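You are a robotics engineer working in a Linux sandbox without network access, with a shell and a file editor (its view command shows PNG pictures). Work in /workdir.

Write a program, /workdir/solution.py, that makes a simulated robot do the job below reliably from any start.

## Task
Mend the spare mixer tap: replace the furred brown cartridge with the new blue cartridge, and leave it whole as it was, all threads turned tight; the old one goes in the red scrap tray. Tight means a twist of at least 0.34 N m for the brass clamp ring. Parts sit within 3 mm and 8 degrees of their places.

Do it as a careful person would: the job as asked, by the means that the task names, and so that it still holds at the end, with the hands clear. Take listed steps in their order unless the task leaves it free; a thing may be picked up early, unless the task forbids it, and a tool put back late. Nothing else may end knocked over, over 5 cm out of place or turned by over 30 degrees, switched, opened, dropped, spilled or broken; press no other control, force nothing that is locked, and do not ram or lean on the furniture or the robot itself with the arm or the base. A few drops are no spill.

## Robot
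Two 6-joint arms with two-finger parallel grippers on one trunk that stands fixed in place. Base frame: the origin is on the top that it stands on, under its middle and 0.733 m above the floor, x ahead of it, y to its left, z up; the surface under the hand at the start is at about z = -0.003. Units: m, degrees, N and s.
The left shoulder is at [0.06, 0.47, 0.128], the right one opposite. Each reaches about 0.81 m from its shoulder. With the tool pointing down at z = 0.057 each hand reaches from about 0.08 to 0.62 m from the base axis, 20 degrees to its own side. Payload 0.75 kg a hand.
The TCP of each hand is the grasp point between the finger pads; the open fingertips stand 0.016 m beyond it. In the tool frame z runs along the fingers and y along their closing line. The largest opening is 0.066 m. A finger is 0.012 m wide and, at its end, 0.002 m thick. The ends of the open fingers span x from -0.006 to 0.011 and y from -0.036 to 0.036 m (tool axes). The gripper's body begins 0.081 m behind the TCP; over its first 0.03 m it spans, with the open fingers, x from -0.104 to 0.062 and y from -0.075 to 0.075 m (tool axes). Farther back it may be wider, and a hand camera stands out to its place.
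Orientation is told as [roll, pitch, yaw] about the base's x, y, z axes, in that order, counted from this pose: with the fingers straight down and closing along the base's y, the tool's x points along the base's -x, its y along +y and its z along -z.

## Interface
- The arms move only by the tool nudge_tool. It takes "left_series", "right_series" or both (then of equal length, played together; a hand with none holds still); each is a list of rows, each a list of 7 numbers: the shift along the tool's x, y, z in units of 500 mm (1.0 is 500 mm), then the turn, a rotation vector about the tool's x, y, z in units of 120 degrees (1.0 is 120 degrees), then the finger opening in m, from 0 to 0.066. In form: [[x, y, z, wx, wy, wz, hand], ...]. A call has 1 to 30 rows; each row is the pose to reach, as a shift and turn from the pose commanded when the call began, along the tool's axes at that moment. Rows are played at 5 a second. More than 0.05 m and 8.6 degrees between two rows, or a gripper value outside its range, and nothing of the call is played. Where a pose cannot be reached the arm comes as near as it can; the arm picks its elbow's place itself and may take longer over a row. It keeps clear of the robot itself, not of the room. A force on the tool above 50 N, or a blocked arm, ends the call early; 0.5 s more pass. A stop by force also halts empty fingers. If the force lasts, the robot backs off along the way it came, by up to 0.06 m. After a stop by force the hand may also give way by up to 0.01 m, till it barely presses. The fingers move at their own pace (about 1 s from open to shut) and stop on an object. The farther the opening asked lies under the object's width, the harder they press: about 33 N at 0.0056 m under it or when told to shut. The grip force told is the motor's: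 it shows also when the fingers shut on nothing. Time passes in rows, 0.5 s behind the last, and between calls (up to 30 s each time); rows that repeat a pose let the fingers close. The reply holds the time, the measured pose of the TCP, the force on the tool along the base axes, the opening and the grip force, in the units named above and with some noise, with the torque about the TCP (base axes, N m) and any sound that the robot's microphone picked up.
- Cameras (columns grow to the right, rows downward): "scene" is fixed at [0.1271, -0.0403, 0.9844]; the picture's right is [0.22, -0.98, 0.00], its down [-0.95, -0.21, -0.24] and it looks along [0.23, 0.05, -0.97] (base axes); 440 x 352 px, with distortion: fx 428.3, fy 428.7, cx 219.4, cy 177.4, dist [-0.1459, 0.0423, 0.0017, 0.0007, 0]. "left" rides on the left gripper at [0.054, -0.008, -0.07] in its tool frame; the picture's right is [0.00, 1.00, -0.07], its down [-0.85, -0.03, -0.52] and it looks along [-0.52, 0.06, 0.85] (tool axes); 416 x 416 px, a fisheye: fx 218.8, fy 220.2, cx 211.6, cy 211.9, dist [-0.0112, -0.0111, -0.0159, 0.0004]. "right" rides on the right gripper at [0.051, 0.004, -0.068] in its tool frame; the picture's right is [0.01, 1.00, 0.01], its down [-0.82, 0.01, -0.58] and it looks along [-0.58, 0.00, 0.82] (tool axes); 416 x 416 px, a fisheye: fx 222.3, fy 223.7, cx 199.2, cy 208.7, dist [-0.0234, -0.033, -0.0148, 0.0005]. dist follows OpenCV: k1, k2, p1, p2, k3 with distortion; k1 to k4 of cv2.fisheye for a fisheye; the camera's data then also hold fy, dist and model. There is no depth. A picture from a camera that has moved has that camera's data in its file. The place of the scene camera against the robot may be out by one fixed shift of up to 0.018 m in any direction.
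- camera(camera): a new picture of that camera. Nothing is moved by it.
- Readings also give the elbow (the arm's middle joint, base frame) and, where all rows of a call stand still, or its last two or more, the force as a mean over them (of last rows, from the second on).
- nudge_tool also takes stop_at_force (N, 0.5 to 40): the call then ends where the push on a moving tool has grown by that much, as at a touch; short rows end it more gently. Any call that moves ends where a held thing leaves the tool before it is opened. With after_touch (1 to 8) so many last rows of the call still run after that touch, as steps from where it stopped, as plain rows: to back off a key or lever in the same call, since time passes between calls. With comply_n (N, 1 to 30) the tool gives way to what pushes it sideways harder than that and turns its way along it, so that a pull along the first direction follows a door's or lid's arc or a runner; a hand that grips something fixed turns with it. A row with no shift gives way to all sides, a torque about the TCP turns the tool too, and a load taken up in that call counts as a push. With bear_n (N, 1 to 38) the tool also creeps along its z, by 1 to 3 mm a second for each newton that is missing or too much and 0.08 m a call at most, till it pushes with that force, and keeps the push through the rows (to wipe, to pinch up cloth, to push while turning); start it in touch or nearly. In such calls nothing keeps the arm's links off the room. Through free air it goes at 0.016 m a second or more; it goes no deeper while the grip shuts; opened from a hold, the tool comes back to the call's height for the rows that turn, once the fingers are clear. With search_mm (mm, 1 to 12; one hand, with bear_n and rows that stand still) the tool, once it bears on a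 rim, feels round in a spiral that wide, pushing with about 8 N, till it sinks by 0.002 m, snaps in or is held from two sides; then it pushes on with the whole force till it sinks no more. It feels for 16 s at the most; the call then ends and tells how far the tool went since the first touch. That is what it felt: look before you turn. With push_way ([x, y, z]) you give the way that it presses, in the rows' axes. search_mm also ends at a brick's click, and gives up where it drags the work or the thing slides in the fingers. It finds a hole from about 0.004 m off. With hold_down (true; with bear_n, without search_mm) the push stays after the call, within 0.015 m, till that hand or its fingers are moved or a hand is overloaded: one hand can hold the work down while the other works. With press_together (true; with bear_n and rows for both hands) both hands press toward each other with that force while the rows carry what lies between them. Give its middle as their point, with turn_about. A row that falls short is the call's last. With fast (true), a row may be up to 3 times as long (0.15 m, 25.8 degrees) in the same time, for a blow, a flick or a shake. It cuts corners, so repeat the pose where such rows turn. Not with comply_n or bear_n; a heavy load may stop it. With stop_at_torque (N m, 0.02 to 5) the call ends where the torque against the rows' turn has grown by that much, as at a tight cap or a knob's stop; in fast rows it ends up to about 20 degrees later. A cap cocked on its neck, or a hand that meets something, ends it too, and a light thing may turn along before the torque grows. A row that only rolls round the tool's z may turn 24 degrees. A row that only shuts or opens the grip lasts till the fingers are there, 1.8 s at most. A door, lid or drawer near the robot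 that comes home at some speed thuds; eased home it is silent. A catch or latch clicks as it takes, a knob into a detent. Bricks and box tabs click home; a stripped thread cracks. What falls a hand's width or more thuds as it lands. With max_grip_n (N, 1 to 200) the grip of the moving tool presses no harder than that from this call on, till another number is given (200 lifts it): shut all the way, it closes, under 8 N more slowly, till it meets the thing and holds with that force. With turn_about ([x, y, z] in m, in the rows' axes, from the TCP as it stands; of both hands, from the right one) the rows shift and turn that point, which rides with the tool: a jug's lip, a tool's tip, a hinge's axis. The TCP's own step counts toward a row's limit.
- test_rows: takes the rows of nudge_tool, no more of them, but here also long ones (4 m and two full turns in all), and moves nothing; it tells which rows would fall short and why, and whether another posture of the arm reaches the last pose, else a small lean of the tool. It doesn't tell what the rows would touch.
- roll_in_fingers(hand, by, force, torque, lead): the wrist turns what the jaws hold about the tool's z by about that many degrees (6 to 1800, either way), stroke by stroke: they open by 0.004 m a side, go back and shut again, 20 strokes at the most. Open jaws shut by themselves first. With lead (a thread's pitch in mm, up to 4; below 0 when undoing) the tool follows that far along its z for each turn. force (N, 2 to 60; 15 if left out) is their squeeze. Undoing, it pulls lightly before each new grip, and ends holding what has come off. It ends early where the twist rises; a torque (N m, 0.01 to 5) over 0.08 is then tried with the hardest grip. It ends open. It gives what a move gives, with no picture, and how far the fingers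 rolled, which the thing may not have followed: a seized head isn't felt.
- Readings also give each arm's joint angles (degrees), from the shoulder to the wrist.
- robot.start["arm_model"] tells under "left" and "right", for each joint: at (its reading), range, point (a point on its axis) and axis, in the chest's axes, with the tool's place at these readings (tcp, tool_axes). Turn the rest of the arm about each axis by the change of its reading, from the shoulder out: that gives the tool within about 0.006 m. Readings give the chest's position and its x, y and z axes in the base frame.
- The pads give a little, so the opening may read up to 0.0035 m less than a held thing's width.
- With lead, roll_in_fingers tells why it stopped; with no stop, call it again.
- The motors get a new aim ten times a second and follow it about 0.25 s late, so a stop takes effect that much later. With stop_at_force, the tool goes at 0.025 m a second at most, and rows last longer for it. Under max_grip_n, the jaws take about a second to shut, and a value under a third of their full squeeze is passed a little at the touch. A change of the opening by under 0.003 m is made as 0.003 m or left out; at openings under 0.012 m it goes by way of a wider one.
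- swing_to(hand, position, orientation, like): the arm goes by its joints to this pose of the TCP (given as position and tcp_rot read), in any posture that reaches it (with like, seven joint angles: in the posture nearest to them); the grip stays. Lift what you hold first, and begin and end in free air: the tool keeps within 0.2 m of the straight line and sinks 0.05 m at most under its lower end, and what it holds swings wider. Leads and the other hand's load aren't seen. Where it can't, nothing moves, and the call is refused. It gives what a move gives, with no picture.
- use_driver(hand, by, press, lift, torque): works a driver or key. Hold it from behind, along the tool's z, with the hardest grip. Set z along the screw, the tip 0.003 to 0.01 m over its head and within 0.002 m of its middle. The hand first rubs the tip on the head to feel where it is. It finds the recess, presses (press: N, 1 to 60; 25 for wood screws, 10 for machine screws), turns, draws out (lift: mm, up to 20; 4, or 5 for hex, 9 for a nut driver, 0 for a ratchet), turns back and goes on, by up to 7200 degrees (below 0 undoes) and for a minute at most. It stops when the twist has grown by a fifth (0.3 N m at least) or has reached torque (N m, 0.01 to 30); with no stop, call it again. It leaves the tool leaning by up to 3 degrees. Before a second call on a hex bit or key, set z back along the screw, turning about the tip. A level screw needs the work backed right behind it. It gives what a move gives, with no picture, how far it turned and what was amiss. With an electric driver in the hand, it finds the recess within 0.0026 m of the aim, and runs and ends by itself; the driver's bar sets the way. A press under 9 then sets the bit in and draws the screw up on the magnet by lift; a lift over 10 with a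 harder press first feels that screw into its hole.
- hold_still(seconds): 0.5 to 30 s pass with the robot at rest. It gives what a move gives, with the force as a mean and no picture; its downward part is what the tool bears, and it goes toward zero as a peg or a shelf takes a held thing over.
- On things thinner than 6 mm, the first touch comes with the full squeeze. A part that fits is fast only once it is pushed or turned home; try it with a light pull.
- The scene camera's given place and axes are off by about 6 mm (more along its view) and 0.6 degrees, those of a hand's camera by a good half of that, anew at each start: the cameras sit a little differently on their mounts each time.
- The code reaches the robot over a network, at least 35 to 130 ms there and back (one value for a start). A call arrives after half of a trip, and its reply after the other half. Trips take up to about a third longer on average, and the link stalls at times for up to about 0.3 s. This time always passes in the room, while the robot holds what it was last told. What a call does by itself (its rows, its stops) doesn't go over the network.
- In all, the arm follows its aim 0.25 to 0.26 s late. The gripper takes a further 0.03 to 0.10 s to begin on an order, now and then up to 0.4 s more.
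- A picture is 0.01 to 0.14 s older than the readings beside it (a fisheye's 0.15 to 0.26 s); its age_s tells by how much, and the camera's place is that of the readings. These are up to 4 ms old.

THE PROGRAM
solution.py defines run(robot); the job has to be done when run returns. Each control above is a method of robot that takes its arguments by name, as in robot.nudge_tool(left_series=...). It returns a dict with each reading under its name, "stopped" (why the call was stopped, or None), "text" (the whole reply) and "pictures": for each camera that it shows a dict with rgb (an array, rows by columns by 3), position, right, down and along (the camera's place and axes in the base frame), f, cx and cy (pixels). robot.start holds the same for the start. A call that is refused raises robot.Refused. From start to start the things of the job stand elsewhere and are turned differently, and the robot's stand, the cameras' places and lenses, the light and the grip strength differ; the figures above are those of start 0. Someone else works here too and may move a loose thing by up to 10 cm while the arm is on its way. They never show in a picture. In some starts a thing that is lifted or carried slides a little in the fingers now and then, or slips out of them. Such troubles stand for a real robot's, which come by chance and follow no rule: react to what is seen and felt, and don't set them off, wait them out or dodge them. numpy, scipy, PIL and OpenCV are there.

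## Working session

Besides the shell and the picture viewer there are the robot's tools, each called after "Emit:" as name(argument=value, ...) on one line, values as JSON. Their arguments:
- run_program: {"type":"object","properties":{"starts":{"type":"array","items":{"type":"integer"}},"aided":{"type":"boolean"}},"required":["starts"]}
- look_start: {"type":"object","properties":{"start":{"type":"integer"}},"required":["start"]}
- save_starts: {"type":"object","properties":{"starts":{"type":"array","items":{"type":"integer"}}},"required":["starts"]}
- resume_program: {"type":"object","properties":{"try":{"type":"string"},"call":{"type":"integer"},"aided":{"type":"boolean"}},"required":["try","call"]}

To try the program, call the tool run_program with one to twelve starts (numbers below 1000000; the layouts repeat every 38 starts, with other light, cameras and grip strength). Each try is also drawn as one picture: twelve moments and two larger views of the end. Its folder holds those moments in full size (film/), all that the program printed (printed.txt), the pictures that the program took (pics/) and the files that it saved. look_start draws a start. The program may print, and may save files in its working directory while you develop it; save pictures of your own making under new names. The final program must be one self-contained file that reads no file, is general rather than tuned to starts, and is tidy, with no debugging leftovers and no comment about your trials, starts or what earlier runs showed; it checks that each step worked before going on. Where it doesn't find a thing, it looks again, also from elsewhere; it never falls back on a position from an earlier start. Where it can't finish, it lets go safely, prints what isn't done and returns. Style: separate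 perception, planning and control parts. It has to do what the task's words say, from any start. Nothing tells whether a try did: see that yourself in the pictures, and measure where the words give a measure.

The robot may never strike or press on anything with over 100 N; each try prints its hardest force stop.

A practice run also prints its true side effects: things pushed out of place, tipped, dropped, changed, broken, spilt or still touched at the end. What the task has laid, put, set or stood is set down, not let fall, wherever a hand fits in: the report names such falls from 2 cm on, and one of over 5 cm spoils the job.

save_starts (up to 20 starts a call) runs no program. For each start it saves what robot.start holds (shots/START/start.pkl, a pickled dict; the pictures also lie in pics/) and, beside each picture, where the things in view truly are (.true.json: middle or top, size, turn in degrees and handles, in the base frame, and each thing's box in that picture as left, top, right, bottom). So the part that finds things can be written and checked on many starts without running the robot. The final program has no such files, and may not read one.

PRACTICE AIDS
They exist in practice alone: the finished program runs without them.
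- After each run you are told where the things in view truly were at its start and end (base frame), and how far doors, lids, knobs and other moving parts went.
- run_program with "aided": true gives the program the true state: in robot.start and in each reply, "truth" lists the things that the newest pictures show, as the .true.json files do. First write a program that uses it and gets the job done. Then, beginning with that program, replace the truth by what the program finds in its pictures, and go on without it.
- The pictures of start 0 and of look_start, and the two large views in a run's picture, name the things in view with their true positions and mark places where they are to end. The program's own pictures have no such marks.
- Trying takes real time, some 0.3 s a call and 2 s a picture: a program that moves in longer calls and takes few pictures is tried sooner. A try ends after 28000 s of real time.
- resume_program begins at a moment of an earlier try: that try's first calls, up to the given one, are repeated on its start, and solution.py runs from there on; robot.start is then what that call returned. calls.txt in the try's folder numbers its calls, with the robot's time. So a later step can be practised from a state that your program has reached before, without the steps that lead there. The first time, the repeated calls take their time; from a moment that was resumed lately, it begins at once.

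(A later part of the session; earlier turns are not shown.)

```bash
cd /workdir && cat src/f_hand.py
```

```text
# ======================================================================================
# Control
# ======================================================================================

TOUCH = 4.5       # N beyond friction that count as a contact


class Hand:
    """Moves one arm and its gripper.

    The joints are springs with friction: each stands still while its command leads its reading
    by an angle within its slack. Fine moves up and down are made by the shoulder with the elbow
    at rest, so they run true, and the shoulder's lead beyond its slack gauges the force.
    """
    SLACK = np.radians([[-0.25, -0.2, -0.8, -0.2, -0.15, -0.25], [0.15, 0.2, 0.05, 0.2, 0.25, 0.25]])
    SHOULDER_SAG = np.radians([4.5, 1.0])                   # per metre of reach
    SHOULDER_STIFFNESS = 260                                # N m per radian
    STEERING = np.radians([0.55, 0, 0, 0.9, 0.8, 1.0])      # the most lead that steering builds up

    def __init__(self, robot, side):
        self.robot, self.side, self.arm = robot, side, Arm(robot.start, side)
        self.outward = 1 if side == "left" else -1
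        self.extra_slack = np.zeros(2)
        self.held = self.in_hand = self.grip_width = self.sound = None
        self.read(robot.start)
        self.command, self.opening = self.joints, FULL_OPENING
        self.mount = self.pose.inverse @ View(robot.start["pictures"][side]).read

    @property
    def pose(self):
        return self.arm.true_pose(self.joints)

    @property
    def part_pose(self):
        return self.pose @ self.in_hand

    @property
    def tip(self):
        """The point of the tool that is steered: a held part's underside, else the fingers' end."""
        return self.in_hand.p if self.held else FINGERTIPS.mean(0)

    @property
    def lead(self):
        return self.command - self.joints

    def height_above(self, goal):
        return self.pose(self.tip)[2] - goal(self.tip)[2]

    def slack(self, joints):
        """Each joint's lead when it turns backward (first row) and forward, which lowers the hand."""
        slack, reach = self.SLACK.copy(), self.arm.bearing(self.arm.true_pose(joints).p)[0]
        slack[:, Arm.SHOULDER] += self.extra_slack - self.SHOULDER_SAG * min(reach, 0.56)
        return slack

    # ---- Calls to the robot

    def read(self, reply):
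        tool = Pose(turn("xyz", reply[f"{self.side}_tcp_rot"]) @ DOWNWARD, reply[f"{self.side}_position"])
        rounded = np.radians(reply[f"{self.side}_joint angles"])[Arm.JOINTS]
        joints = self.arm.solve(tool, rounded)
        self.joints = rounded if joints is None else joints
        self.width = reply[f"{self.side}_gripper_width"]
        self.twist = abs(reply[f"{self.side}_ft_torque"][2])
        self.stopped = reply["stopped"]
        if self.stopped:
            self.command = self.joints
        self.sound = [self.sound, *re.findall("snap|pop", str(reply.get("heard")))][-1]
        if self.held and (self.width < self.grip_width - 4 * MM or "left the tool" in str(self.stopped)):
            part, self.held = self.held, None
            raise Dropped(f"the {part.name} slipped out of the fingers")

    def picture(self):
        self.read(self.robot.hold_still(seconds=0.5))
        view = View(self.robot.camera(camera=self.side)["pictures"][self.side])
        view.pose = self.pose @ self.mount
        view.hidden |= view.cover([self.pose(piece) for piece in finger_pieces(self.width + 2 * MM)], 0)
        return view

    def aim(self, lead):
        """Command the joints to these angles ahead of their readings."""
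        self.command = self.joints + lead
        pose = self.arm.chain(self.command)[0]
        self.read(self.robot.swing_to(
            hand=self.side, position=pose.p.tolist(), like=np.insert(np.degrees(self.command), 2, 0).tolist(),
            orientation=Rotation.from_matrix(pose.R @ DOWNWARD).as_euler("xyz", degrees=True).tolist()))
        if self.stopped:
            raise Failure(f"the {self.side} arm was stopped")

    def play(self, commands, **options):
        """Run through joint commands, five a second; tells whether that went without a stop."""
        for first in range(0, len(commands), 30):
            origin, batch = self.arm.chain(self.command)[0].inverse, commands[first:first + 30]
            steps = [origin @ self.arm.chain(joints)[0] for joints in batch]
            rows = [np.r_[step.p / 0.5, np.degrees(rotvec(step.R)) / 120, self.opening].tolist() for step in steps]
            self.command = batch[-1]
            self.read(self.robot.nudge_tool(**{f"{self.side}_series": rows}, **options))
            if self.stopped:
                return False
        return True

    # ---- Moves through free air

    def over(self, goal, height):
        """The pose from which the shoulder alone lowers the tool by this much onto the goal."""
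        joints = self.arm.joints_for(goal)
        if joints is None:
            raise Failure(f"a place is out of the {self.side} arm's reach")
        return self.arm.true_pose(self.arm.hinged(joints, goal.raised(height), self.tip))

    def move(self, goal):
        """Go to a pose along a straight line, to within some millimetres."""
        start, end = self.pose, self.arm.joints_for(goal)
        if end is None:
            raise Failure(f"a place is out of the {self.side} arm's reach")
        travel = goal.p - start.p
        count = int(max(np.linalg.norm(travel) / (25 * MM), np.degrees(np.abs(end - self.joints).sum()) / 7)) + 1
        last, lead, commands = self.joints, self.slack(self.joints).mean(0), []
        for share in np.arange(1, count + 1) / count:
            between = self.joints + share * (end - self.joints)
            joints = self.arm.joints_for(Pose(self.arm.true_pose(between).R, start.p + share * travel), between)
            joints = between if joints is None else joints
            backward, forward = self.slack(joints)
            moves = np.abs(joints - last) > 0.1 * (forward - backward)
            lead = np.where(moves, np.where(joints > last, forward, backward), lead)
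            last = np.where(moves, joints, last)
            commands.append(last + lead)
        if not self.play(commands + commands[-1:]):
            raise Failure(f"the {self.side} arm was stopped")

    # ---- Fine moves

    def relax(self):
        self.aim(self.slack(self.joints).mean(0))

    def steered(self, error):
        """Leads that work off a joint error sideways and leave the shoulder and the elbow at ease."""
        limit = self.STEERING + np.abs(error)
        return np.where(self.STEERING > 0, np.clip(self.lead + 0.7 * error, -limit, limit),
                        self.slack(self.joints).mean(0))

    def settle(self, goal, tolerance):
        """Work the tip sideways till it is this nearly in line with its place at the goal."""
        for _ in range(15):
            error = self.arm.hinged(self.joints, goal.raised(self.height_above(goal)), self.tip) - self.joints
            if flat_length(goal(self.tip) - self.pose(self.tip)) < tolerance and np.abs(error).max() < np.radians(0.8):
                return
            self.aim(self.steered(error))

    def slide(self, goal, step, force=TOUCH, until=lambda: False):
        """Go straight up or down in steps; tells whether that ended before this force was met."""
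        down = int(self.height_above(goal) > 0)
        way, excess, drift = 2 * down - 1, -np.radians(0.2), [self.extra_slack[down]] * 2
        for _ in range(90):
            left = way * self.height_above(goal)
            if left < 0.7 * MM or until():
                return True
            advance = np.clip(left, 1.5 * MM, step)
            error = self.arm.hinged(self.joints, goal.raised(way * (left - advance)), self.tip) - self.joints
            levers = -self.arm.chain(self.joints)[1][2]
            lead = self.steered(error)
            lead[Arm.SHOULDER] = self.slack(self.joints)[down, Arm.SHOULDER] + way * excess + error[Arm.SHOULDER]
            lead[Arm.ELBOW] += way * max(excess, 0) * levers[Arm.ELBOW] / levers[Arm.SHOULDER]
            self.aim(lead)
            excess = way * (self.lead - self.slack(self.joints)[down])[Arm.SHOULDER]
            if left - way * self.height_above(goal) > 0.6 * advance and excess < np.radians(0.7):
                drift.append(np.clip(self.extra_slack[down] + way * excess, *np.radians([-0.7, 0.7])))
                excess -= way * (np.median(drift[-7:]) - self.extra_slack[down])
                self.extra_slack[down] = np.median(drift[-7:])
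            elif self.SHOULDER_STIFFNESS * excess / max(levers[Arm.SHOULDER], 0.45) > force:
                break
        return False

    def press(self, force, until=lambda: False):
        return self.slide(self.pose.raised(-25 * MM), 2 * MM, force, until)

    def roll(self, degrees, pace=20, **options):
        """Turn the wrist alone, anticlockwise from above, by `pace` degrees a row."""
        way = -np.sign(self.arm.axes[Arm.ROLL] @ self.arm.tool.R[:, 2]) * np.eye(6)[Arm.ROLL]
        angles = np.linspace(0, np.radians(degrees), int(np.ceil(abs(degrees) / pace)) + 1)[1:]
        return self.play([self.command + angle * way for angle in angles], **options)

    # ---- The fingers

    def set_fingers(self, opening):
        self.held = None
        self.relax()
        self.opening = opening
        self.play([self.command])

    def grip(self, part, pose, scale):
        """Shut the fingers on a part that has this pose; tells whether they found it."""
        self.set_fingers(0.0)
        if abs(self.width + MM - 2 * part.radius * scale) > 4 * MM:
            return False
        in_hand = self.pose.inverse @ pose
        self.held, self.in_hand, self.grip_width = part, Pose(in_hand.R, in_hand.p * [1, 0, 1]), self.width
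        return True
```

```bash
cd /workdir && cat src/g_job.py
```

```text
# ======================================================================================
# The job
# ======================================================================================

TRIES = 4
SURVEY_HEIGHT = 0.225
STROKE = 240
FIRM_TWIST, ENOUGH_TWIST = 0.62, 0.5      # N m at the wrist, of which its own friction takes about 0.1
RISE_PER_STROKE = 1 * MM
# Offsets at which a part is offered to the tap: x and y in mm, and the lever's yaw.
SEARCH_PATTERN = [(0, 0, 0), (0, 0, -3), (0, 0, 3), (1, 0, 0), (-1, 0, 0), (0, 1, 0), (0, -1, 0), (2, 0, -5),
                  (-2, 0, 5), (1.3, 1.3, 2), (-1.3, -1.3, -2), (1.3, -1.3, -2), (-1.3, 1.3, 2)]


class Job:
    def __init__(self, robot):
        self.left, self.right = self.hands = Hand(robot, "left"), Hand(robot, "right")
        self.scene = self.worker = self.active = None

    def steps(self):
        return [("look over the work", self.look_over),
                ("take off the lever", lambda: self.carry(self.worker, LEVER, self.park)),
                ("take off the cover", lambda: self.carry(self.worker, COVER, self.park)),
                ("undo the clamp ring", self.undo_ring),
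                ("lay the clamp ring aside", lambda: self.carry(self.worker, RING, self.park)),
                ("put the old cartridge in the tray", lambda: self.carry(self.right, OLD, self.scrap)),
                ("put in the new cartridge", lambda: self.carry(self.left, NEW, self.fit)),
                ("turn the new cartridge onto its key", self.key_cartridge),
                ("put on the clamp ring", lambda: self.carry(self.worker, RING, self.fit)),
                ("tighten the clamp ring", self.tighten_ring),
                ("put on the cover", lambda: self.carry(self.worker, COVER, self.fit)),
                ("put on the lever", lambda: self.carry(self.worker, LEVER, self.fit)),
                ("take the hands away", lambda: self.use(None))]

    # ---- Looking and getting about

    def look_over(self):
        """Find the tap, the board, the tray and the new cartridge."""
        shots, sightings = [], []
        for hand in self.hands:
            hand.relax()
            self.rest(hand)
        for hand in self.hands:
            self.use(hand)
            shots += self.take_survey_pictures(hand, sightings)
        self.scene = survey(shots)
        for view, *_ in shots:
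            self.update_loose_things(view)
        self.worker = min(self.hands, key=lambda hand: hand.arm.bearing(self.scene.tap.p)[0])

    def take_survey_pictures(self, hand, sightings):
        """Aim the camera at the tap from several sides, homing in on where it has been sighted."""
        shots, mounts = [], []
        for k, (aside, roll) in enumerate([(0, 0), (0.09, 0), (0, -100), (0, 100), (-0.09, 0)] * 3):
            target = np.median(sightings, axis=0) if sightings else np.array([0.32, (0, 0.12, -0.12)[k % 3], 0])
            hand.move(viewpoint(hand.arm, target, SURVEY_HEIGHT, aside, roll))
            view = hand.picture()
            mounts.append(hand.mount.gap(calibrate_mount(view, hand.mount, hand.width)))
            middle = register(view)
            if middle is not None:
                sightings.append(middle)
                if flat_length(middle - target) < 50 * MM:
                    shots.append((view, hand.arm, hand.joints))
            if len(shots) == 5:
                hand.mount = hand.mount.moved(*np.median(mounts, axis=0).reshape(2, 3))
                return [(*shot, hand.mount) for shot in shots]
        raise Failure("the tap was not found")

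    def look(self, hand):
        """Take a picture and correct from it where the hand is and how its part sits in it."""
        view = hand.picture()
        fingers = view.hidden
        if hand.held:
            in_hand, share = measure_held(view, hand.held, self.scene.scale, hand.pose, hand.in_hand)
            if share > JUST_SEEN:
                hand.in_hand = in_hand
            view.hidden = fingers | view.cover(self.scene.placed(hand.held.pieces, hand.part_pose), 3)
        track(self.scene, view)
        hand.arm.learn(hand.joints, view.pose @ hand.mount.inverse)
        return view

    def update_loose_things(self, view):
        self.scene.tray, self.scene.tray_sides = find_tray(self.scene, view) or (self.scene.tray, self.scene.tray_sides)
        if NEW not in self.scene.fitted and self.left.held is not NEW:
            pose = find_standing(self.scene, view, NEW)
            if pose:
                self.scene.loose[NEW] = pose

    def rest(self, hand):
        hand.move(Pose(tool_axes(-30 * hand.outward), [0.27, 0.36 * hand.outward, 0.29]))

    def use(self, hand):
        """Clear the work of the other hand."""
        if self.active not in (None, hand):
            self.rise(self.active)
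            self.rest(self.active)
        self.active = hand

    def lifted(self, hand, pose):
        """The pose above this one at which the fingers and their part pass over everything."""
        height = max(0, travel_level(self.scene) - pose(hand.tip)[2]) if self.scene else 0
        if height > 0.25 * hand.arm.bearing(pose.p)[0] and within_reach(hand.arm, pose.raised(height)):
            return pose.raised(height)
        return hand.over(pose, height)

    def rise(self, hand):
        above = self.lifted(hand, hand.pose)
        if hand.height_above(above) < -4 * MM:
            hand.move(above)

    def go_over(self, hand, pose):
        self.use(hand)
        self.rise(hand)
        hand.move(self.lifted(hand, pose))

    def line_up(self, hand, goal):
        """Hover over a goal on the tap; the goal is a function, as each picture may shift it."""
        for _ in range(3):
            aimed = goal()
            self.go_over(hand, aimed)
            self.look(hand)
            if np.linalg.norm(goal().p - aimed.p) < 4 * MM:
                break
        hand.settle(goal(), 1 * MM)

    def let_go(self, hand, part):
        """Open the fingers and draw them up off a part."""
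        hand.set_fingers(opening_for(self.scene, part))
        hand.slide(hand.pose.raised((part.height - part.tips) * self.scene.scale), 7 * MM, force=15)

    def inspect(self, hand, part):
        """The pose in which a part on the tap is seen, counted from its seat, or None."""
        scene = self.scene
        seat, twist = scene.on_axis(part.seat), {LEVER: 5, SUNK: 25}.get(part, 0)
        pose, share = fit_outline(self.look(hand), part, scene.scale, seat.raised(2 * MM), (0.5, 0.5, 3, 0.7, 0.7, twist))
        return seat.inverse @ pose if share > JUST_SEEN else None

    # ---- Taking and setting down

    def reach_round(self, hand, part, height, yaw, lean=0):
        """Bring the open fingers down on both sides of a part on the tap; tells whether they got there."""
        def goal():
            return grasp_pose(self.scene, part, self.scene.on_axis(height).p, yaw, lean)

        hand.set_fingers(FULL_OPENING)
        self.line_up(hand, goal)
        for above in (part.height - part.tips + 6 * MM, 0):
            if not hand.slide(goal().raised(above * self.scene.scale), 5 * MM, force=8):
                return False
            self.look(hand)
            hand.settle(goal(), 0.6 * MM)
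        return True

    def pull_off(self, hand, force):
        """Draw the held part up off the tap; tells whether it came."""
        start = hand.pose
        if not hand.slide(start.raised(hand.held.entry - hand.held.seat), 2.5 * MM, force):
            return False
        self.scene.fitted.remove(hand.held)
        hand.slide(self.lifted(hand, start), 5 * MM, force=15)
        self.look(hand)
        return True

    def take_from_tap(self, hand, part):
        scene = self.scene
        if not (self.reach_round(hand, part, part.seat, *tap_grasp(scene, hand.arm, part))
                and hand.grip(part, scene.on_axis(part.seat), scene.scale) and self.pull_off(hand, 28)):
            self.let_go(hand, part)

    def seek(self, hand, part):
        """Find a part on the board, looking first where it was last seen."""
        scene = self.scene
        places = [scene.loose[part].p] if part in scene.loose else []
        places += list(scene.board([[x, hand.outward * y, 0] for x, y in ((0, 0.18), (-0.1, 0.14), (-0.05, 0))]))
        for place in places:
            self.go_over(hand, viewpoint(hand.arm, place, travel_level(scene) - scene.level + 16 * MM))
            view = self.look(hand)
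            self.update_loose_things(view)
            pose = find_standing(scene, view, part)
            if pose:
                scene.loose[part] = pose
                return
        raise Failure(f"the {part.name} was not found")

    def take_from_board(self, hand, part):
        scene = self.scene
        hand.set_fingers(FULL_OPENING)
        self.seek(hand, part)
        yaw, lean = board_grasp(scene, hand.arm, part, tap_grasp(scene, hand.arm, part)[1])

        def goal():
            return grasp_pose(scene, part, scene.loose[part].p, yaw, lean)

        self.go_over(hand, goal())
        hand.set_fingers(opening_for(scene, part))
        hand.move(hand.over(goal(), (part.height - part.tips) * scene.scale + 15 * MM))
        for _ in range(2):
            pose = find_standing(scene, self.look(hand), part)
            if pose is None or flat_length(pose.p - scene.loose[part].p) > 15 * MM:
                return
            scene.loose[part] = pose
            hand.settle(goal(), 1 * MM)
            if hand.height_above(goal()) > 1.5 * MM and not hand.slide(goal(), 5 * MM, force=8):
                return
        if hand.grip(part, scene.loose[part], scene.scale):
            del scene.loose[part]
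        else:
            self.let_go(hand, part)

    def set_down(self, hand, place):
        """Lower the held part till it stands at a place, and let go; returns its pose."""
        part = hand.held
        hand.move(hand.over(place @ hand.in_hand.inverse, 30 * MM))
        self.look(hand)
        goal = place @ hand.in_hand.inverse
        hand.settle(goal, 3 * MM)
        hand.slide(goal.raised(-15 * MM), 3 * MM)
        pose = hand.part_pose
        if abs(pose.p[2] - place.p[2]) > 6 * MM:
            self.rise(hand)
            return None
        self.let_go(hand, part)
        return upright([*pose.p[:2], place.p[2]], pose.yaw)

    def park(self, hand):
        scene, part = self.scene, hand.held
        for _ in range(2):
            place = parking_place(scene, hand.arm, part, hand.in_hand)
            self.go_over(hand, place @ hand.in_hand.inverse)
            self.update_loose_things(self.look(hand))
            if is_free(scene, part, place):
                pose = self.set_down(hand, place)
                if pose:
                    scene.loose[part] = pose
                    return True
        return False

    def scrap(self, hand):
        scene = self.scene
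        for _ in range(3):
            before = scene.tray.p if scene.tray else scene.board([0.02, -0.2, 0])
            self.go_over(hand, tray_place(scene, hand.arm, before, hand.in_hand) @ hand.in_hand.inverse)
            self.update_loose_things(self.look(hand))
            if scene.tray and flat_length(scene.tray.p - before) < 10 * MM:
                return bool(self.set_down(hand, tray_place(scene, hand.arm, scene.tray.p, hand.in_hand)))
        return False

    def carry(self, hand, part, deliver):
        """Take a part from wherever it is and deliver it, starting again after a mishap."""
        for _ in range(TRIES):
            try:
                if hand.held is None:
                    (self.take_from_tap if part in self.scene.fitted else self.take_from_board)(hand, part)
                if hand.held and deliver(hand):
                    return
            except Dropped as mishap:
                print(f"Note: {mishap}.")
                hand.set_fingers(FULL_OPENING)
        raise Failure(f"the {part.name} could not be brought to its place")

    # ---- Work on the tap

    def fit(self, hand):
        """Lower the held part onto the tap, feeling for the way in, and press it home."""
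        scene, part = self.scene, hand.held
        tool_yaw = tap_grasp(scene, hand.arm, part)[0]

        def goal(height=part.seat, offset=(0, 0, 0)):
            tool = hand.in_hand.inverse
            yaw = scene.tap.yaw + offset[2] if part is LEVER else tool_yaw - tool.yaw
            return upright(scene.tap([offset[0] * MM, offset[1] * MM, height * scene.scale]), yaw) @ tool

        self.line_up(hand, goal)
        hand.sound = None
        for offset in SEARCH_PATTERN:
            hand.slide(goal(part.entry + 8 * MM), 4 * MM, force=8)
            self.look(hand)
            hand.settle(goal(part.entry, offset), 0.4 * MM)
            hand.slide(goal(part.seat - 5 * MM, offset), 2 * MM)
            if hand.height_above(goal(part.inside)) < 0:
                break
        else:
            return False
        if part in (COVER, LEVER):
            hand.press(34, until=lambda: hand.sound == "snap")
        scene.fitted.append(part)
        self.let_go(hand, part)
        self.inspect(hand, SUNK if part is NEW else part)
        return True

    def face_tap(self, hand, part, height):
        """Bring the open fingers round a part with the wrist on the tap's axis."""
        if not any(self.reach_round(hand, part, height, hand.arm.bearing(self.scene.tap.p)[1]) for _ in range(TRIES)):
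            raise Failure(f"the fingers do not get round the {part.name}")

    def regrip(self, hand, part, height, angle):
        """Turn the open fingers to this angle from their middle and shut them on a part on the tap."""
        scene = self.scene
        middle = hand.arm.bearing(scene.tap.p)[1]
        hand.set_fingers(FULL_OPENING)
        hand.roll(angle - wrap(hand.pose.yaw - middle))
        self.look(hand)
        goal = Pose(tool_axes(middle + angle), scene.on_axis(height + part.tips).p + FINGERTIPS[0, 2] * UP)
        if abs(hand.height_above(goal)) > 1.5 * MM:
            hand.slide(goal, 2 * MM)
        hand.settle(goal, 0.5 * MM)
        if not hand.grip(part, scene.on_axis(height), scene.scale):
            raise Failure(f"the fingers did not find the {part.name}")

    def crack_ring(self, hand):
        """Loosen the held ring, bearing down so that the tap stays put."""
        for force in (12, 25, 40):
            before = self.scene.tap.yaw
            hand.press(force)
            hand.roll(24, pace=4)
            hand.relax()
            self.look(hand)
            if self.scene.tap.yaw - before < 6:
                return
            hand.roll(before - self.scene.tap.yaw, pace=4)
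        raise Failure("the clamp ring does not come loose")

    def undo_ring(self):
        hand = self.worker
        self.face_tap(hand, RING, RING.seat + RISE_PER_STROKE)
        for stroke in range(1, 13):
            risen = min(stroke * RISE_PER_STROKE, RING_TRAVEL)
            self.regrip(hand, RING, RING.seat + risen, -STROKE / 2)
            if stroke == 1:
                self.crack_ring(hand)
            hand.roll(STROKE)
            if risen == RING_TRAVEL and self.pull_off(hand, 7):
                return
        raise Failure("the clamp ring does not come off its thread")

    def tighten_ring(self):
        hand, force = self.worker, 5
        self.face_tap(hand, RING, RING.seat + RING_TRAVEL)
        for stroke in range(12):
            self.regrip(hand, RING, RING.seat + max(RING_TRAVEL - stroke * RISE_PER_STROKE, 2 * MM), STROKE / 2)
            before = self.scene.tap.yaw
            if stroke == 0:
                hand.press(2)
            if not hand.roll(-STROKE, pace=12 if stroke < 3 else 4, stop_at_torque=0.2):
                if self.nip_up(hand, force):
                    self.let_go(hand, RING)
                    self.inspect(hand, RING)
                    return
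                self.look(hand)
                if self.scene.tap.yaw < before - 3:
                    force += 10
        raise Failure("the clamp ring does not get tight")

    def nip_up(self, hand, force):
        """Turn the held ring on by small steps, bearing down; tells whether it became tight."""
        hand.press(force)
        twists = []
        while len(twists) < 10 and max(twists, default=0) < FIRM_TWIST:
            hand.roll(-1.5)
            twists.append(hand.twist)
        return max(twists) >= FIRM_TWIST or sorted(twists)[-3] >= ENOUGH_TWIST

    def is_keyed(self, hand):
        seen = self.inspect(hand, SUNK)
        return seen and seen.p[2] < 0.6 * KEY_HEIGHT and abs(wrap(seen.yaw, 90)) < 7

    def key_cartridge(self):
        """Turn the new cartridge under light pressure till it drops onto its key."""
        hand = self.worker
        self.face_tap(hand, SUNK, SUNK.seat + KEY_HEIGHT)
        for way in (-1, 1, -1, 1, -1):
            if self.is_keyed(hand):
                return self.let_go(hand, SUNK)
            self.regrip(hand, SUNK, SUNK.seat + KEY_HEIGHT, -105 * way)
            start = hand.pose
            hand.press(3)
            for _ in range(70):
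                hand.roll(3 * way)
                if hand.height_above(start) < -0.6 * KEY_HEIGHT or hand.twist > 0.4:
                    break
            hand.relax()
            hand.press(8)
            hand.set_fingers(FULL_OPENING)
        raise Failure("the new cartridge does not find its key")

    def give_up(self):
        """Put down whatever is held and take the hands away."""
        hand = self.active
        if hand.held:
            self.park(hand)
        self.use(None)


def run(robot):
    job = Job(robot)
    steps = job.steps()
    for done, (_, step) in enumerate(steps):
        try:
            step()
        except (Failure, robot.Refused) as trouble:
            print(f"Stopped because {trouble}. Not done: {', '.join(name for name, _ in steps[done:])}.")
            job.give_up()
            return
    print("The cartridge is replaced and the tap is whole again.")
```

```bash
cd /workdir && cat src/b_view.py src/c_scene.py src/d_parts.py
```

```text
# ======================================================================================
# Perception: pictures
# ======================================================================================

class View:
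    """A fisheye picture with the camera's pose as it was read and as it is believed to be."""
    ANGLE_LIMIT = 1.15

    def __init__(self, picture):
        self.rgb = np.asarray(picture["rgb"], np.float32)
        self.focal = np.array([picture["f"], picture["fy"]])
        self.centre = np.array([picture["cx"], picture["cy"]])
        self.lens = np.r_[np.array(picture["dist"])[::-1], 1.0]
        axes = np.array([picture["right"], picture["down"], picture["along"]]).T
        self.read = Pose(Rotation.from_matrix(axes).as_matrix(), picture["position"])
        self.pose = self.read
        rows, columns = np.indices(self.rgb.shape[:2])
        radius = flat_length((np.stack([columns, rows], -1) - self.centre) / self.focal)
        self.border = radius > self.distort(np.radians(63))
        self.hidden = self.border.copy()
        logs = np.log(cv2.GaussianBlur(self.rgb, (0, 0), 1.0) + 12.0)
        self.tint = np.stack([logs[..., 1] - logs[..., 0], logs[..., 1] - logs[..., 2], logs.mean(-1)], -1)
        self.red = (self.tint[..., 0] < -0.55) & (self.tint[..., 1] < -0.8 * self.tint[..., 0])
        self.blue = self.tint[..., 0] - self.tint[..., 1] > 0.55
        self.off_board = None

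    def distort(self, angle):
        inner = np.minimum(angle, self.ANGLE_LIMIT)
        return inner * np.polyval(self.lens, inner * inner) + 0.5 * (angle - inner)

    def project(self, points, pose=None):
        pose = pose or self.pose
        local = (points - pose.p) @ pose.R
        across = np.hypot(local[..., 0], local[..., 1]) + 1e-12
        stretch = self.distort(np.arctan2(across, local[..., 2])) / across
        return local[..., :2] * stretch[..., None] * self.focal + self.centre

    def on_plane(self, pixels, height):
        """Where the rays through these pixels meet a level plane."""
        offsets = (np.asarray(pixels, float) - self.centre) / self.focal
        table = np.linspace(0, self.ANGLE_LIMIT, 400)
        angle = np.interp(flat_length(offsets), self.distort(table), table)[..., None]
        rays = np.concatenate([unit(offsets) * np.sin(angle), np.cos(angle)], -1) @ self.pose.R.T
        return self.pose.p + rays * (height - self.pose.p[2]) / np.minimum(rays[..., 2:], -0.05)

    def cover(self, pieces, margin=1):
        """Mask of the pixels that convex pieces cover."""
        mask = np.zeros(self.hidden.shape, np.uint8)
        for piece in pieces:
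            pixels = np.round(np.clip(self.project(piece), -2000, 2000)).astype(np.int32)
            cv2.fillConvexPoly(mask, cv2.convexHull(pixels), 1)
        return cv2.dilate(mask, np.ones((2 * margin + 1,) * 2, np.uint8)) > 0

    def learn_board_colour(self, points):
        """Set off_board, below 1 where a pixel has the commonest greenish tint among these points."""
        pixels = self.project(points)[None]
        tints = sample(self.tint, pixels)[sample(~self.hidden, pixels) > 0.99]
        tints = tints[(tints[:, 2] > np.log(55)) & (tints[:, 2] < np.log(215))]
        if len(tints) < 20:
            self.off_board = np.full(self.hidden.shape, 9.0)
            return
        spread = np.array([0.03, 0.04, 0.2])
        seeds = tints[::5]
        density = np.exp(-0.5 * (((seeds[:, None] - tints) / spread) ** 2).sum(-1)).sum(1)
        mode = seeds[np.argmax(density * np.exp(8 * seeds[:, :2].min(1)))]
        for _ in range(4):
            mode = np.average(tints, axis=0, weights=np.exp(-0.5 * (((tints - mode) / spread) ** 2).sum(-1)))
        d = self.tint - mode
        shade = d[..., 2] / np.where(d[..., 2] > 0, 0.4, 0.75)
        self.off_board = np.sqrt((d[..., 0] / 0.075) ** 2 + (d[..., 1] / 0.11) ** 2 + shade ** 2)

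    def board_votes(self, points):
        """+1 where the bare board shows at a grid of points, -1 where something else does, else 0."""
        return sample(np.clip((0.9 - self.off_board) / 0.3, -1, 1) * ~self.hidden, self.project(points))


def sample(image, pixels):
    pixels = np.asarray(pixels, np.float32)
    return cv2.remap(np.asarray(image, np.float32), pixels[..., 0], pixels[..., 1], cv2.INTER_LINEAR)


def edge_normals(view, points, tangents, inward, pose=None):
    """Pixels of edge points and their normals in the picture, pointing against `inward`."""
    pixels = view.project(points, pose)
    normals = unit(view.project(points + 1e-4 * tangents, pose) - pixels)[:, ::-1] * [-1, 1]
    towards = view.project(points + 1e-4 * inward, pose) - pixels
    return pixels, -normals * np.sign((towards * normals).sum(1, keepdims=True))


def find_edges(view, unlike, hidden, pixels, normals, reach):
    """Search along the normals for where a colour ends (`unlike` rises past 1): found, pixels."""
    steps = np.arange(-reach - 5, reach + 5.01, 0.5)
    lines = pixels[:, None] + steps[None, :, None] * normals[:, None]
    along = (normals[:, ::-1] * [-1, 1])[:, None]
    colours = sum(sample(view.rgb, lines + k * along) for k in (-1, 0, 0, 1))
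    slope = np.linalg.norm(ndimage.gaussian_filter1d(colours, 1.2, axis=1, order=1), axis=2)
    alike = np.clip((1.1 - sample(unlike, lines)) / 0.5, 0, 1)
    drop = ndimage.correlate1d(alike, np.r_[np.ones(6), np.zeros(5), -np.ones(6)] / 6, axis=1, mode="nearest")
    blocked = ndimage.maximum_filter1d(sample(~hidden, lines) < 0.99, 13, axis=1)
    drop[blocked | (np.abs(steps) > reach)] = -1
    each = np.arange(len(pixels))
    best = np.argmax(drop - 0.15 * (steps / reach) ** 2, axis=1)
    found = drop[each, best] > 0.6
    best = np.argmax(slope * (np.abs(steps - steps[best, None]) <= 2), axis=1).clip(1, len(steps) - 2)
    before, peak, after = (slope[each, best + k] for k in (-1, 0, 1))
    found &= (peak >= before) & (peak >= after)
    offsets = steps[best] + 0.25 * (before - after) / np.minimum(before - 2 * peak + after, -1e-6)
    return found, pixels + offsets[:, None] * normals


def calibrate_mount(view, mount, opening):
    """Correct the camera's pose on the tool from the outline of the open fingers."""
    points, tangents, inward = [], [], []
    for side, (start, end, way_in, count) in itertools.product((-1, 1), FINGER_LINES):
        start, end = MM * np.array([start, end]) * [1, side, 1] + [0, side * opening / 2, 0]
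        points += list(np.linspace(start, end, count))
        tangents += [unit(end - start)] * count
        inward += [way_in] * count
    edges = np.array(points), np.array(tangents), np.array(inward)
    points = edges[0]

    light = cv2.GaussianBlur(view.rgb.max(-1), (0, 0), 0.7)
    logs = np.log(cv2.GaussianBlur(light, (0, 0), 1.0) + 10)
    normals = edge_normals(view, *edges, mount)[1]
    shifts = block(*[range(-10, 11)] * 3)
    pixels, out = view.project(points[::2] - shifts[:, None], mount), 2.5 * normals[::2]
    contrast = np.clip(sample(logs, pixels + out) - sample(logs, pixels - out), -0.3, 0.7).mean(1)
    change = np.r_[shifts[np.argmax(contrast)], np.zeros(4)]

    inside = view.project(points, mount.moved(change[:3])) - 4 * normals
    dark = np.percentile(sample(light, inside[None]), 70)
    unlike = np.clip((light - dark) / (0.4 * dark + 8), 0, 9)
    for reach in (5, 3):
        pixels, normals = edge_normals(view, *edges, mount.moved(change[:3], change[3:6]))
        found, pixels = find_edges(view, unlike, view.border, pixels, normals, reach)

        def misfit(x):
            gaps = ((view.project(points, mount.moved(x[:3], x[3:6])) - pixels) * normals).sum(1)
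            return np.r_[gaps[found] + x[6], 75 * x[:3], 67 * reach * x[3:6], reach * x[6]]

        change = least_squares(misfit, change, loss="soft_l1", f_scale=reach / 10,
                               x_scale=[MM] * 3 + [0.005] * 3 + [0.3]).x
    return mount.moved(change[:3], change[3:6])


# ======================================================================================
# Perception: the board and the tap
# ======================================================================================

def rectangle_edges(pose, sides, height, count=40):
    """Points, tangents and outward normals round a level rectangle."""
    tangents = np.roll(SIDE_NORMALS, -1, axis=0)
    points = [SIDE_NORMALS[k] * sides[k] + height * UP
              + np.linspace(3 * MM - sides[k - 1], sides[(k + 1) % 4] - 3 * MM, count)[:, None] * tangents[k]
              for k in range(4)]
    return (pose(np.vstack(points)), np.repeat(tangents, count, 0) @ pose.R.T,
            np.repeat(SIDE_NORMALS, count, 0) @ pose.R.T)


@dataclass
class Scene:
    """What is known of the work. The tap's frame stands on the board, with the spout along -x."""
    tap: Pose
    scale: float = 1.0
    board: Pose = None
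    board_sides: np.ndarray = None
    tray: Pose = None
    tray_sides: np.ndarray = None
    fitted: list = field(default_factory=lambda: [OLD, RING, COVER, LEVER])
    loose: dict = field(default_factory=dict)

    @property
    def level(self):
        return self.tap.p[2]

    def without(self, part):
        return replace(self, fitted=[other for other in self.fitted if other is not part],
                       loose={other: pose for other, pose in self.loose.items() if other is not part})

    def placed(self, pieces, pose):
        return [pose(piece * self.scale) for piece in pieces]

    def on_axis(self, nominal_height):
        return self.tap.raised(nominal_height * self.scale)

    def tap_pieces(self):
        pieces = self.placed(TAP_BODY, self.tap)
        for part in self.fitted:
            pieces += self.placed(part.pieces, self.on_axis(part.seat))
        return pieces

    def loose_pieces(self):
        return [piece for part, pose in self.loose.items() for piece in self.placed(part.pieces, pose)]

    def tray_pieces(self):
        if self.tray is None:
            return []
        return [np.vstack([rectangle_edges(self.tray, self.tray_sides, z, 4)[0] for z in (0, TRAY_RIM)])]

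    def board_points(self):
        if self.board is None:
            return self.tap(flat_grid(np.linspace(-0.17, 0.1, 30), np.linspace(-0.26, 0.26, 50))).reshape(-1, 3)
        ahead, left, behind, right = self.board_sides
        return self.board(flat_grid(np.linspace(-behind, ahead, 30), np.linspace(-right, left, 60))).reshape(-1, 3)

    def board_margin(self, points):
        """How far inside the board's edge the points lie."""
        return (self.board_sides - self.board.inverse(points) @ SIDE_NORMALS.T).min(-1)

    def edges(self, change=np.zeros(8)):
        """Edges of the bare board (round the plate first) with the way into it, after a trial change."""
        tap = self.tap.moved([*change[:2], 0], change[2] * UP)
        plate = rectangle_edges(tap, PLATE_SIDES * self.scale, PLATE_TOP * self.scale)
        if self.board is None:
            return plate
        points, tangents, outward = rectangle_edges(self.board.moved(rotation=change[3] * UP),
                                                    self.board_sides + change[4:], 0)
        return tuple(map(np.vstack, zip(plate, (points, tangents, -outward))))

    def apply(self, change):
        self.tap = self.tap.moved([*change[:2], 0], change[2] * UP)
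        if self.board is not None:
            self.board = self.board.moved(rotation=change[3] * UP)
            self.board_sides = self.board_sides + change[4:]


def adjust(scene, views, reaches, camera_doubt, tap_doubt=(1e-6, 1e-4), board_doubt=(1e-6, 1e-4)):
    """Fit the cameras, the tap and the board to the edges seen; each doubt is (metres, degrees).

    Returns how many points of the plate's and of the board's edge were in view and how many fit.
    """
    doubt = np.r_[[tap_doubt[0]] * 2, np.radians([tap_doubt[1], board_doubt[1]]), [board_doubt[0]] * 4,
                  np.tile(np.repeat([camera_doubt[0], np.radians(camera_doubt[1])], 3), len(views))]
    total = np.zeros(len(doubt))
    for reach in reaches:
        matches = []
        for view in views:
            hidden = view.hidden | view.cover(scene.tap_pieces() + scene.loose_pieces() + scene.tray_pieces())
            pixels, normals = edge_normals(view, *scene.edges())
            in_view = sample(~ndimage.maximum_filter(hidden, 9, cval=True, mode="constant"), pixels[None])[0] > 0.99
            matches.append((in_view, normals, *find_edges(view, view.off_board, hidden, pixels, normals, reach)))

        def gaps(x):
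            points = scene.edges(x[:8])[0]
            return np.array([((view.project(points, view.pose.moved(c[:3], c[3:])) - pixels) * normals).sum(1)
                             for view, c, (_, normals, _, pixels) in zip(views, x[8:].reshape(-1, 6), matches)])

        found = np.array([match[2] for match in matches])
        change = np.zeros(len(doubt))
        start = gaps(change)[found]
        slopes = np.array([(gaps(step)[found] - start) / 1e-6 for step in 1e-6 * np.eye(len(doubt))]).T
        for softness in np.geomspace(reach, max(0.5, reach / 8), 8):
            weights = 2 / (1 + ((start + slopes @ change) / softness) ** 2)
            change = -np.linalg.solve(slopes.T * weights @ slopes + np.diag(doubt ** -2.0),
                                      slopes.T * weights @ start + total / doubt ** 2)
        fits = found & (np.abs(gaps(change)) < 1)
        total += change
        scene.apply(change[:8])
        for view, c in zip(views, change[8:].reshape(-1, 6)):
            view.pose = view.pose.moved(c[:3], c[3:])
    in_view = np.array([match[0] for match in matches]) | fits
    return [flags.reshape(len(views), -1, 160).sum((0, 2)) for flags in (in_view, fits)]


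def search_plate(view, level, scales):
    """The tap's pose and scale from the plate-shaped gap in the board's colour."""
    cell = 4 * MM
    span = np.arange(-100, 101) * cell
    stencil = flat_grid(span[65:-65], span[65:-65])
    spout = (stencil[..., 0] < 0) & (np.abs(stencil[..., 1]) < 20 * MM)
    best = (-np.inf, None, None)
    for yaw in range(-45, 46, 3):
        points = upright([0.35, 0, level + PLATE_TOP], yaw)(flat_grid(span, span))
        votes = view.board_votes(points) * sample(~view.red, view.project(points))
        for scale in scales:
            outside = (stencil @ SIDE_NORMALS.T - PLATE_SIDES * scale).max(-1)
            rim, band = (outside < 0) & (outside > -16 * MM), (outside > 0) & (outside < 16 * MM) & ~spout
            template = band / band.sum() - 0.7 * rim / rim.sum() - 0.5 * (outside < 0) / (outside < 0).sum()
            scores = cv2.filter2D(votes, -1, template, borderType=cv2.BORDER_CONSTANT)
            if scores.max() > best[0]:
                x, y, _ = points.reshape(-1, 3)[scores.argmax()]
                best = (scores.max(), upright([x, y, level], yaw), scale)
    return best[1:]


def search_board(scene, views):
    """Set the board's rectangle roughly, from views that are placed against the tap."""
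    xs, ys = np.arange(-0.28, 0.28, 4 * MM), np.arange(-0.42, 0.42, 4 * MM)
    best = -np.inf
    for yaw in range(-30, 31, 2):
        board = upright(scene.tap.p, scene.tap.yaw + yaw)
        votes = np.clip(sum(np.maximum(view.board_votes(board(flat_grid(xs, ys))), -0.5) for view in views), -1, 1)
        rows, columns = slice(len(xs) // 2 - 30, len(xs) // 2 + 15), None
        for _ in range(2):
            columns = widest_run(votes[rows].sum(0), 45)
            rows = widest_run(votes[:, columns].sum(1), 15)
        if votes[rows, columns].sum() > best:
            best = votes[rows, columns].sum()
            scene.board = board
            scene.board_sides = np.array([xs[rows][-1], ys[columns][-1], -xs[rows][0], -ys[columns][0]]) + 2 * MM


def widest_run(profile, least):
    """The stretch with the largest sum that reaches at least so far to both sides of the middle."""
    low, high = len(profile) // 2 - least, len(profile) // 2 + least
    return slice(low - np.argmax(np.cumsum(profile[low::-1])), high + np.argmax(np.cumsum(profile[high:])) + 1)


def register(view):
    """Place a view against a tap of nominal size at the origin; returns the plate's rough middle, or None."""
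    view.learn_board_colour(flat_grid(np.linspace(0.2, 0.42, 30), np.linspace(-0.25, 0.25, 60)).reshape(-1, 3))
    scene = Scene(*search_plate(view, 0.0, (0.86, 0.93, 1.0, 1.07, 1.14)))
    view.learn_board_colour(scene.board_points())
    in_view, fits = adjust(scene, [view], (8, 5, 3), camera_doubt=(0.02, 3))
    relative = scene.tap.inverse @ view.pose
    view.pose = Pose(relative.R, relative.p / scene.scale)
    return scene.tap(PLATE.mean(0)) if fits[0] >= max(45, 0.55 * in_view[0]) else None


def survey(shots):
    """Build the scene from registered views, given as (view, arm, joints, camera mount).

    The cameras' travel gives its scale, and the same fit gives the arms' errors.
    """
    views = [shot[0] for shot in shots]
    arms = list(dict.fromkeys(shot[1] for shot in shots))
    scene = Scene(Pose())
    search_board(scene, views)
    adjust(scene, views, (12, 8, 5, 3), camera_doubt=(0.02, 3), board_doubt=(0.02, 3))

    def misfit(x):
        scene.tap, scene.scale = upright(x[:3], x[3]), x[4]
        terms = []
        for arm, errors in zip(arms, x[5:].reshape(-1, 9)):
            arm.errors = errors
            terms.append(errors / np.r_[np.radians([1, 1, 1, 2, 2, 4]), [3 * MM] * 3])
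        for view, arm, joints, mount in shots:
            seen = scene.tap @ Pose(view.pose.R, view.pose.p * scene.scale)
            terms.append(seen.gap(arm.true_pose(joints) @ mount) / np.repeat([MM, np.radians(0.4)], 3))
        return np.concatenate(terms)

    x = np.r_[0.35, 0, 0, 0, 1, np.zeros(9 * len(arms))]
    for loss in ("soft_l1", "cauchy"):
        x = least_squares(misfit, x, loss=loss, f_scale=2, x_scale="jac").x
    strays = np.linalg.norm(misfit(x)[9 * len(arms):].reshape(-1, 6), axis=1)
    if strays.max() > 6:
        if len(shots) < 7:
            raise Failure("the views of the tap do not agree")
        return survey([shot for shot, stray in zip(shots, strays) if stray < strays.max()])
    scene.board = scene.tap @ scene.board
    scene.board_sides = scene.board_sides * scene.scale
    for view in views:
        view.pose = scene.tap @ Pose(view.pose.R, view.pose.p * scene.scale)
    return scene


def track(scene, view):
    """Correct a view's pose, and the tap's if it has slid; tells whether the tap was seen well."""
    believed, tap = view.pose, scene.tap
    view.learn_board_colour(scene.board_points())
    for attempt in range(3):
        view.pose, scene.tap = believed, tap
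        if attempt == 2:
            scene.tap = search_plate(view, scene.level, [scene.scale])[0]
        in_view, fits = adjust(scene, [view], (22, 10, 5, 3) if attempt else (8, 4, 3),
                               camera_doubt=(4 * MM, 1.0) if attempt else (1.5 * MM, 0.3),
                               tap_doubt=(10 * MM, 5) if attempt else (0.7 * MM, 0.5))
        if in_view[0] < 45:
            scene.tap = tap
            return False
        if fits[0] >= 0.6 * in_view[0]:
            return True
    view.pose, scene.tap = believed, tap
    return False


# ======================================================================================
# Perception: loose and held parts
# ======================================================================================

JUST_SEEN, CLEARLY_SEEN = 0.3, 0.42      # shares of a part's outline


def edge_field(view):
    """Per pixel, the edge's normal at twice its angle; the length is near 1 on a clear edge."""
    smooth = cv2.GaussianBlur(np.sqrt(view.rgb + 10), (0, 0), 0.8)
    gradient = cv2.Scharr(smooth, -1, 1, 0) / 32 + 1j * cv2.Scharr(smooth, -1, 0, 1) / 32
    doubled = (gradient ** 2).sum(-1)
    strength = np.sqrt(np.abs(doubled)).astype(np.float32) + 1e-6
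    doubled /= strength * (cv2.dilate(strength, np.ones((5, 5))) + 0.25)
    return np.stack([doubled.real, doubled.imag], -1).astype(np.float32)


def outline(view, part, scale, pose):
    """The visible points of a part's outline, and their normals as edge_field gives them."""
    shapes = [pose(shape * scale) for shape in part.pieces + part.marks]
    spacing = np.clip(0.25 / np.linalg.norm(pose.p - view.pose.p), 1.2, 3)
    points, normals = [], []
    for k, shape in enumerate(shapes):
        pixels = view.project(shape)
        corners = cv2.convexHull(pixels.astype(np.float32), returnPoints=False)[:, 0]
        corners = np.r_[corners, corners[0]]
        run = np.r_[0, np.cumsum(flat_length(np.diff(pixels[corners], axis=0)))]
        here, ahead = (np.stack([np.interp(np.arange(0, run[-1] - 0.5, spacing) + step, run, values)
                                 for values in shape[corners].T], 1) for step in (0, 0.5))
        pixels = view.project(here)
        doubled = -(unit(view.project(ahead) - pixels) @ [1, 1j]) ** 2
        in_front = view.cover(shapes[k + 1:len(part.pieces)], 0)
        visible = sample(~(view.hidden | in_front), pixels[None])[0] > 0.99
        points.append(here[visible])
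        normals.append(np.stack([doubled.real, doubled.imag], 1)[visible])
    return np.vstack(points), np.vstack(normals)


def evolve(score, spread, size=80, rounds=30):
    """Differential evolution: the change with the highest score, sought about this widely."""
    chance = np.random.default_rng(0)
    crowd = chance.normal(size=(15 * size, len(spread))) * spread * chance.uniform(0.2, 1.3, (15 * size, 1))
    scores = score(crowd)
    crowd, scores = crowd[np.argsort(scores)[-size:]], np.sort(scores)[-size:]
    for _ in range(rounds):
        leaders = crowd[chance.choice(np.argsort(scores)[-size // 5:], size)]
        steps = leaders - crowd + chance.permutation(crowd) - chance.permutation(crowd)
        trials = crowd + chance.uniform(0.1, 0.9, (size, 1)) * steps
        results = score(trials)
        crowd[results > scores] = trials[results > scores]
        scores = np.maximum(scores, results)
    return crowd[np.argmax(scores)]


def fit_outline(view, part, scale, pose, doubt, frame=None):
    """Move a part's pose to where its outline shows; returns it with the share of outline seen.

    The doubt gives the likely shifts (mm) and turns (degrees) along and about the axes of `frame`.
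    """
    frame = frame or pose
    doubt = np.r_[MM * np.array(doubt[:3]), np.radians(doubt[3:])] + 1e-9
    edges, total = edge_field(view), np.zeros(6)
    for blur, share in ((1.2, 1), (0.1, 0.3)):
        points, normals = outline(view, part, scale, pose)
        if len(points) < 25:
            return pose, 0.0
        points, blurred = frame.inverse(points), cv2.GaussianBlur(edges, (0, 0), blur)

        def seen(changes):
            turned = points @ Rotation.from_rotvec(-changes[:, 3:]).as_matrix()
            pixels = view.project(turned + changes[:, None, :3], frame.inverse @ view.pose)
            return (sample(blurred, pixels) * normals).sum(-1).mean(-1)

        change = evolve(lambda x: seen(x) - 0.004 * (((total + x) / doubt) ** 2).sum(1), share * doubt)
        total += change
        pose = frame @ Pose().moved(change[:3], change[3:]) @ frame.inverse @ pose
    return pose, seen(change[None])[0]


def blobs(mask, least):
    labels, count = ndimage.label(mask)
    return [blob for blob in (labels == k for k in range(1, count + 1)) if blob.sum() >= least]


def board_grid(scene, beyond, cell):
    ahead, left, behind, right = scene.board_sides + beyond
    return scene.board(flat_grid(np.arange(-behind, ahead, cell), np.arange(-right, left, cell)))


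def standing_guesses(scene, view, part):
    """Poses at which a part may stand, from patches that are neither board nor a known thing."""
    cell = 2 * MM
    points = board_grid(scene, 40 * MM if part is NEW else -2 * MM, cell)
    if part is NEW:
        mask, height = view.blue, 16 * MM
    else:
        known = (scene.tap_pieces() + scene.placed([PLATE], scene.tap)
                 + scene.without(part).loose_pieces() + scene.tray_pieces())
        mask, height = (view.off_board > 1.2) & ~view.cover(known, 3), 0.8 * part.height
    mask = sample(mask & ~view.hidden, view.project(points + height * UP)) > 0.5
    guesses = []
    for blob in blobs(ndimage.binary_fill_holes(ndimage.binary_closing(mask)), 50):
        depth = ndimage.distance_transform_edt(blob)
        middle, hub = points[blob].mean(0), points[depth > 0.9 * depth.max()].mean(0)
        if part is NEW:
            guesses.append(upright(middle, 0))
        elif depth.max() * cell > 0.5 * part.radius:
            guesses.append(upright(hub, np.degrees(np.arctan2(*(hub - middle)[1::-1]))))
    return guesses


def find_standing(scene, view, part):
    """The pose of a part that stands on the board, or None."""
    def fit(pose, spread):
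        twist = {NEW: 25, LEVER: 2 * spread}.get(part, 0)
        return fit_outline(view, part, scene.scale, upright([*pose.p[:2], scene.level], pose.yaw),
                           (spread, spread, 1.5, 0.5, 0.5, twist))

    fits = [fit(scene.loose[part], 2.5)] if part in scene.loose else []
    if not fits or fits[0][1] < CLEARLY_SEEN:
        fits += [fit(fit(guess, 5)[0], 1.5) for guess in standing_guesses(scene, view, part)]
    pose, share = max(fits, key=lambda result: result[1], default=(None, 0))
    return pose if share >= JUST_SEEN else None


def find_tray(scene, view):
    """The red tray's pose and half sides, or None if it is not wholly in view."""
    cell = 3 * MM
    points = board_grid(scene, 0.1, cell)
    inside = np.all([sample(view.red & ~view.hidden, view.project(points + z * UP)) > 0.5
                     for z in (TRAY_FLOOR, TRAY_RIM)], axis=0)
    for blob in blobs(ndimage.binary_fill_holes(inside), 500):
        middle, size, yaw = cv2.minAreaRect((points[blob][:, :2] / MM).astype(np.float32))
        if 65 < min(size) and 85 < max(size) < 140 and blob.sum() * (cell / MM) ** 2 > 0.85 * np.prod(size):
            return upright([*MM * np.array(middle), scene.level], yaw), MM * np.tile(size, 2) / 2 + 1.5 * cell
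    return None


def measure_held(view, part, scale, tool, believed):
    """A held part's pose in the tool's frame, with the share of its outline seen."""
    pads = tool @ Pose(p=PAD_MIDDLE)
    twist = 3 if part in (OLD, NEW, LEVER) else 0
    pose, share = fit_outline(view, part, scale, tool @ believed, (2.5, 0.6, 3, 0.7, 4, twist), pads)
    pose, share = fit_outline(view, part, scale, pose, (1, 0.4, 1, 0.5, 2, twist / 2), pads)
    return tool.inverse @ pose, share
```

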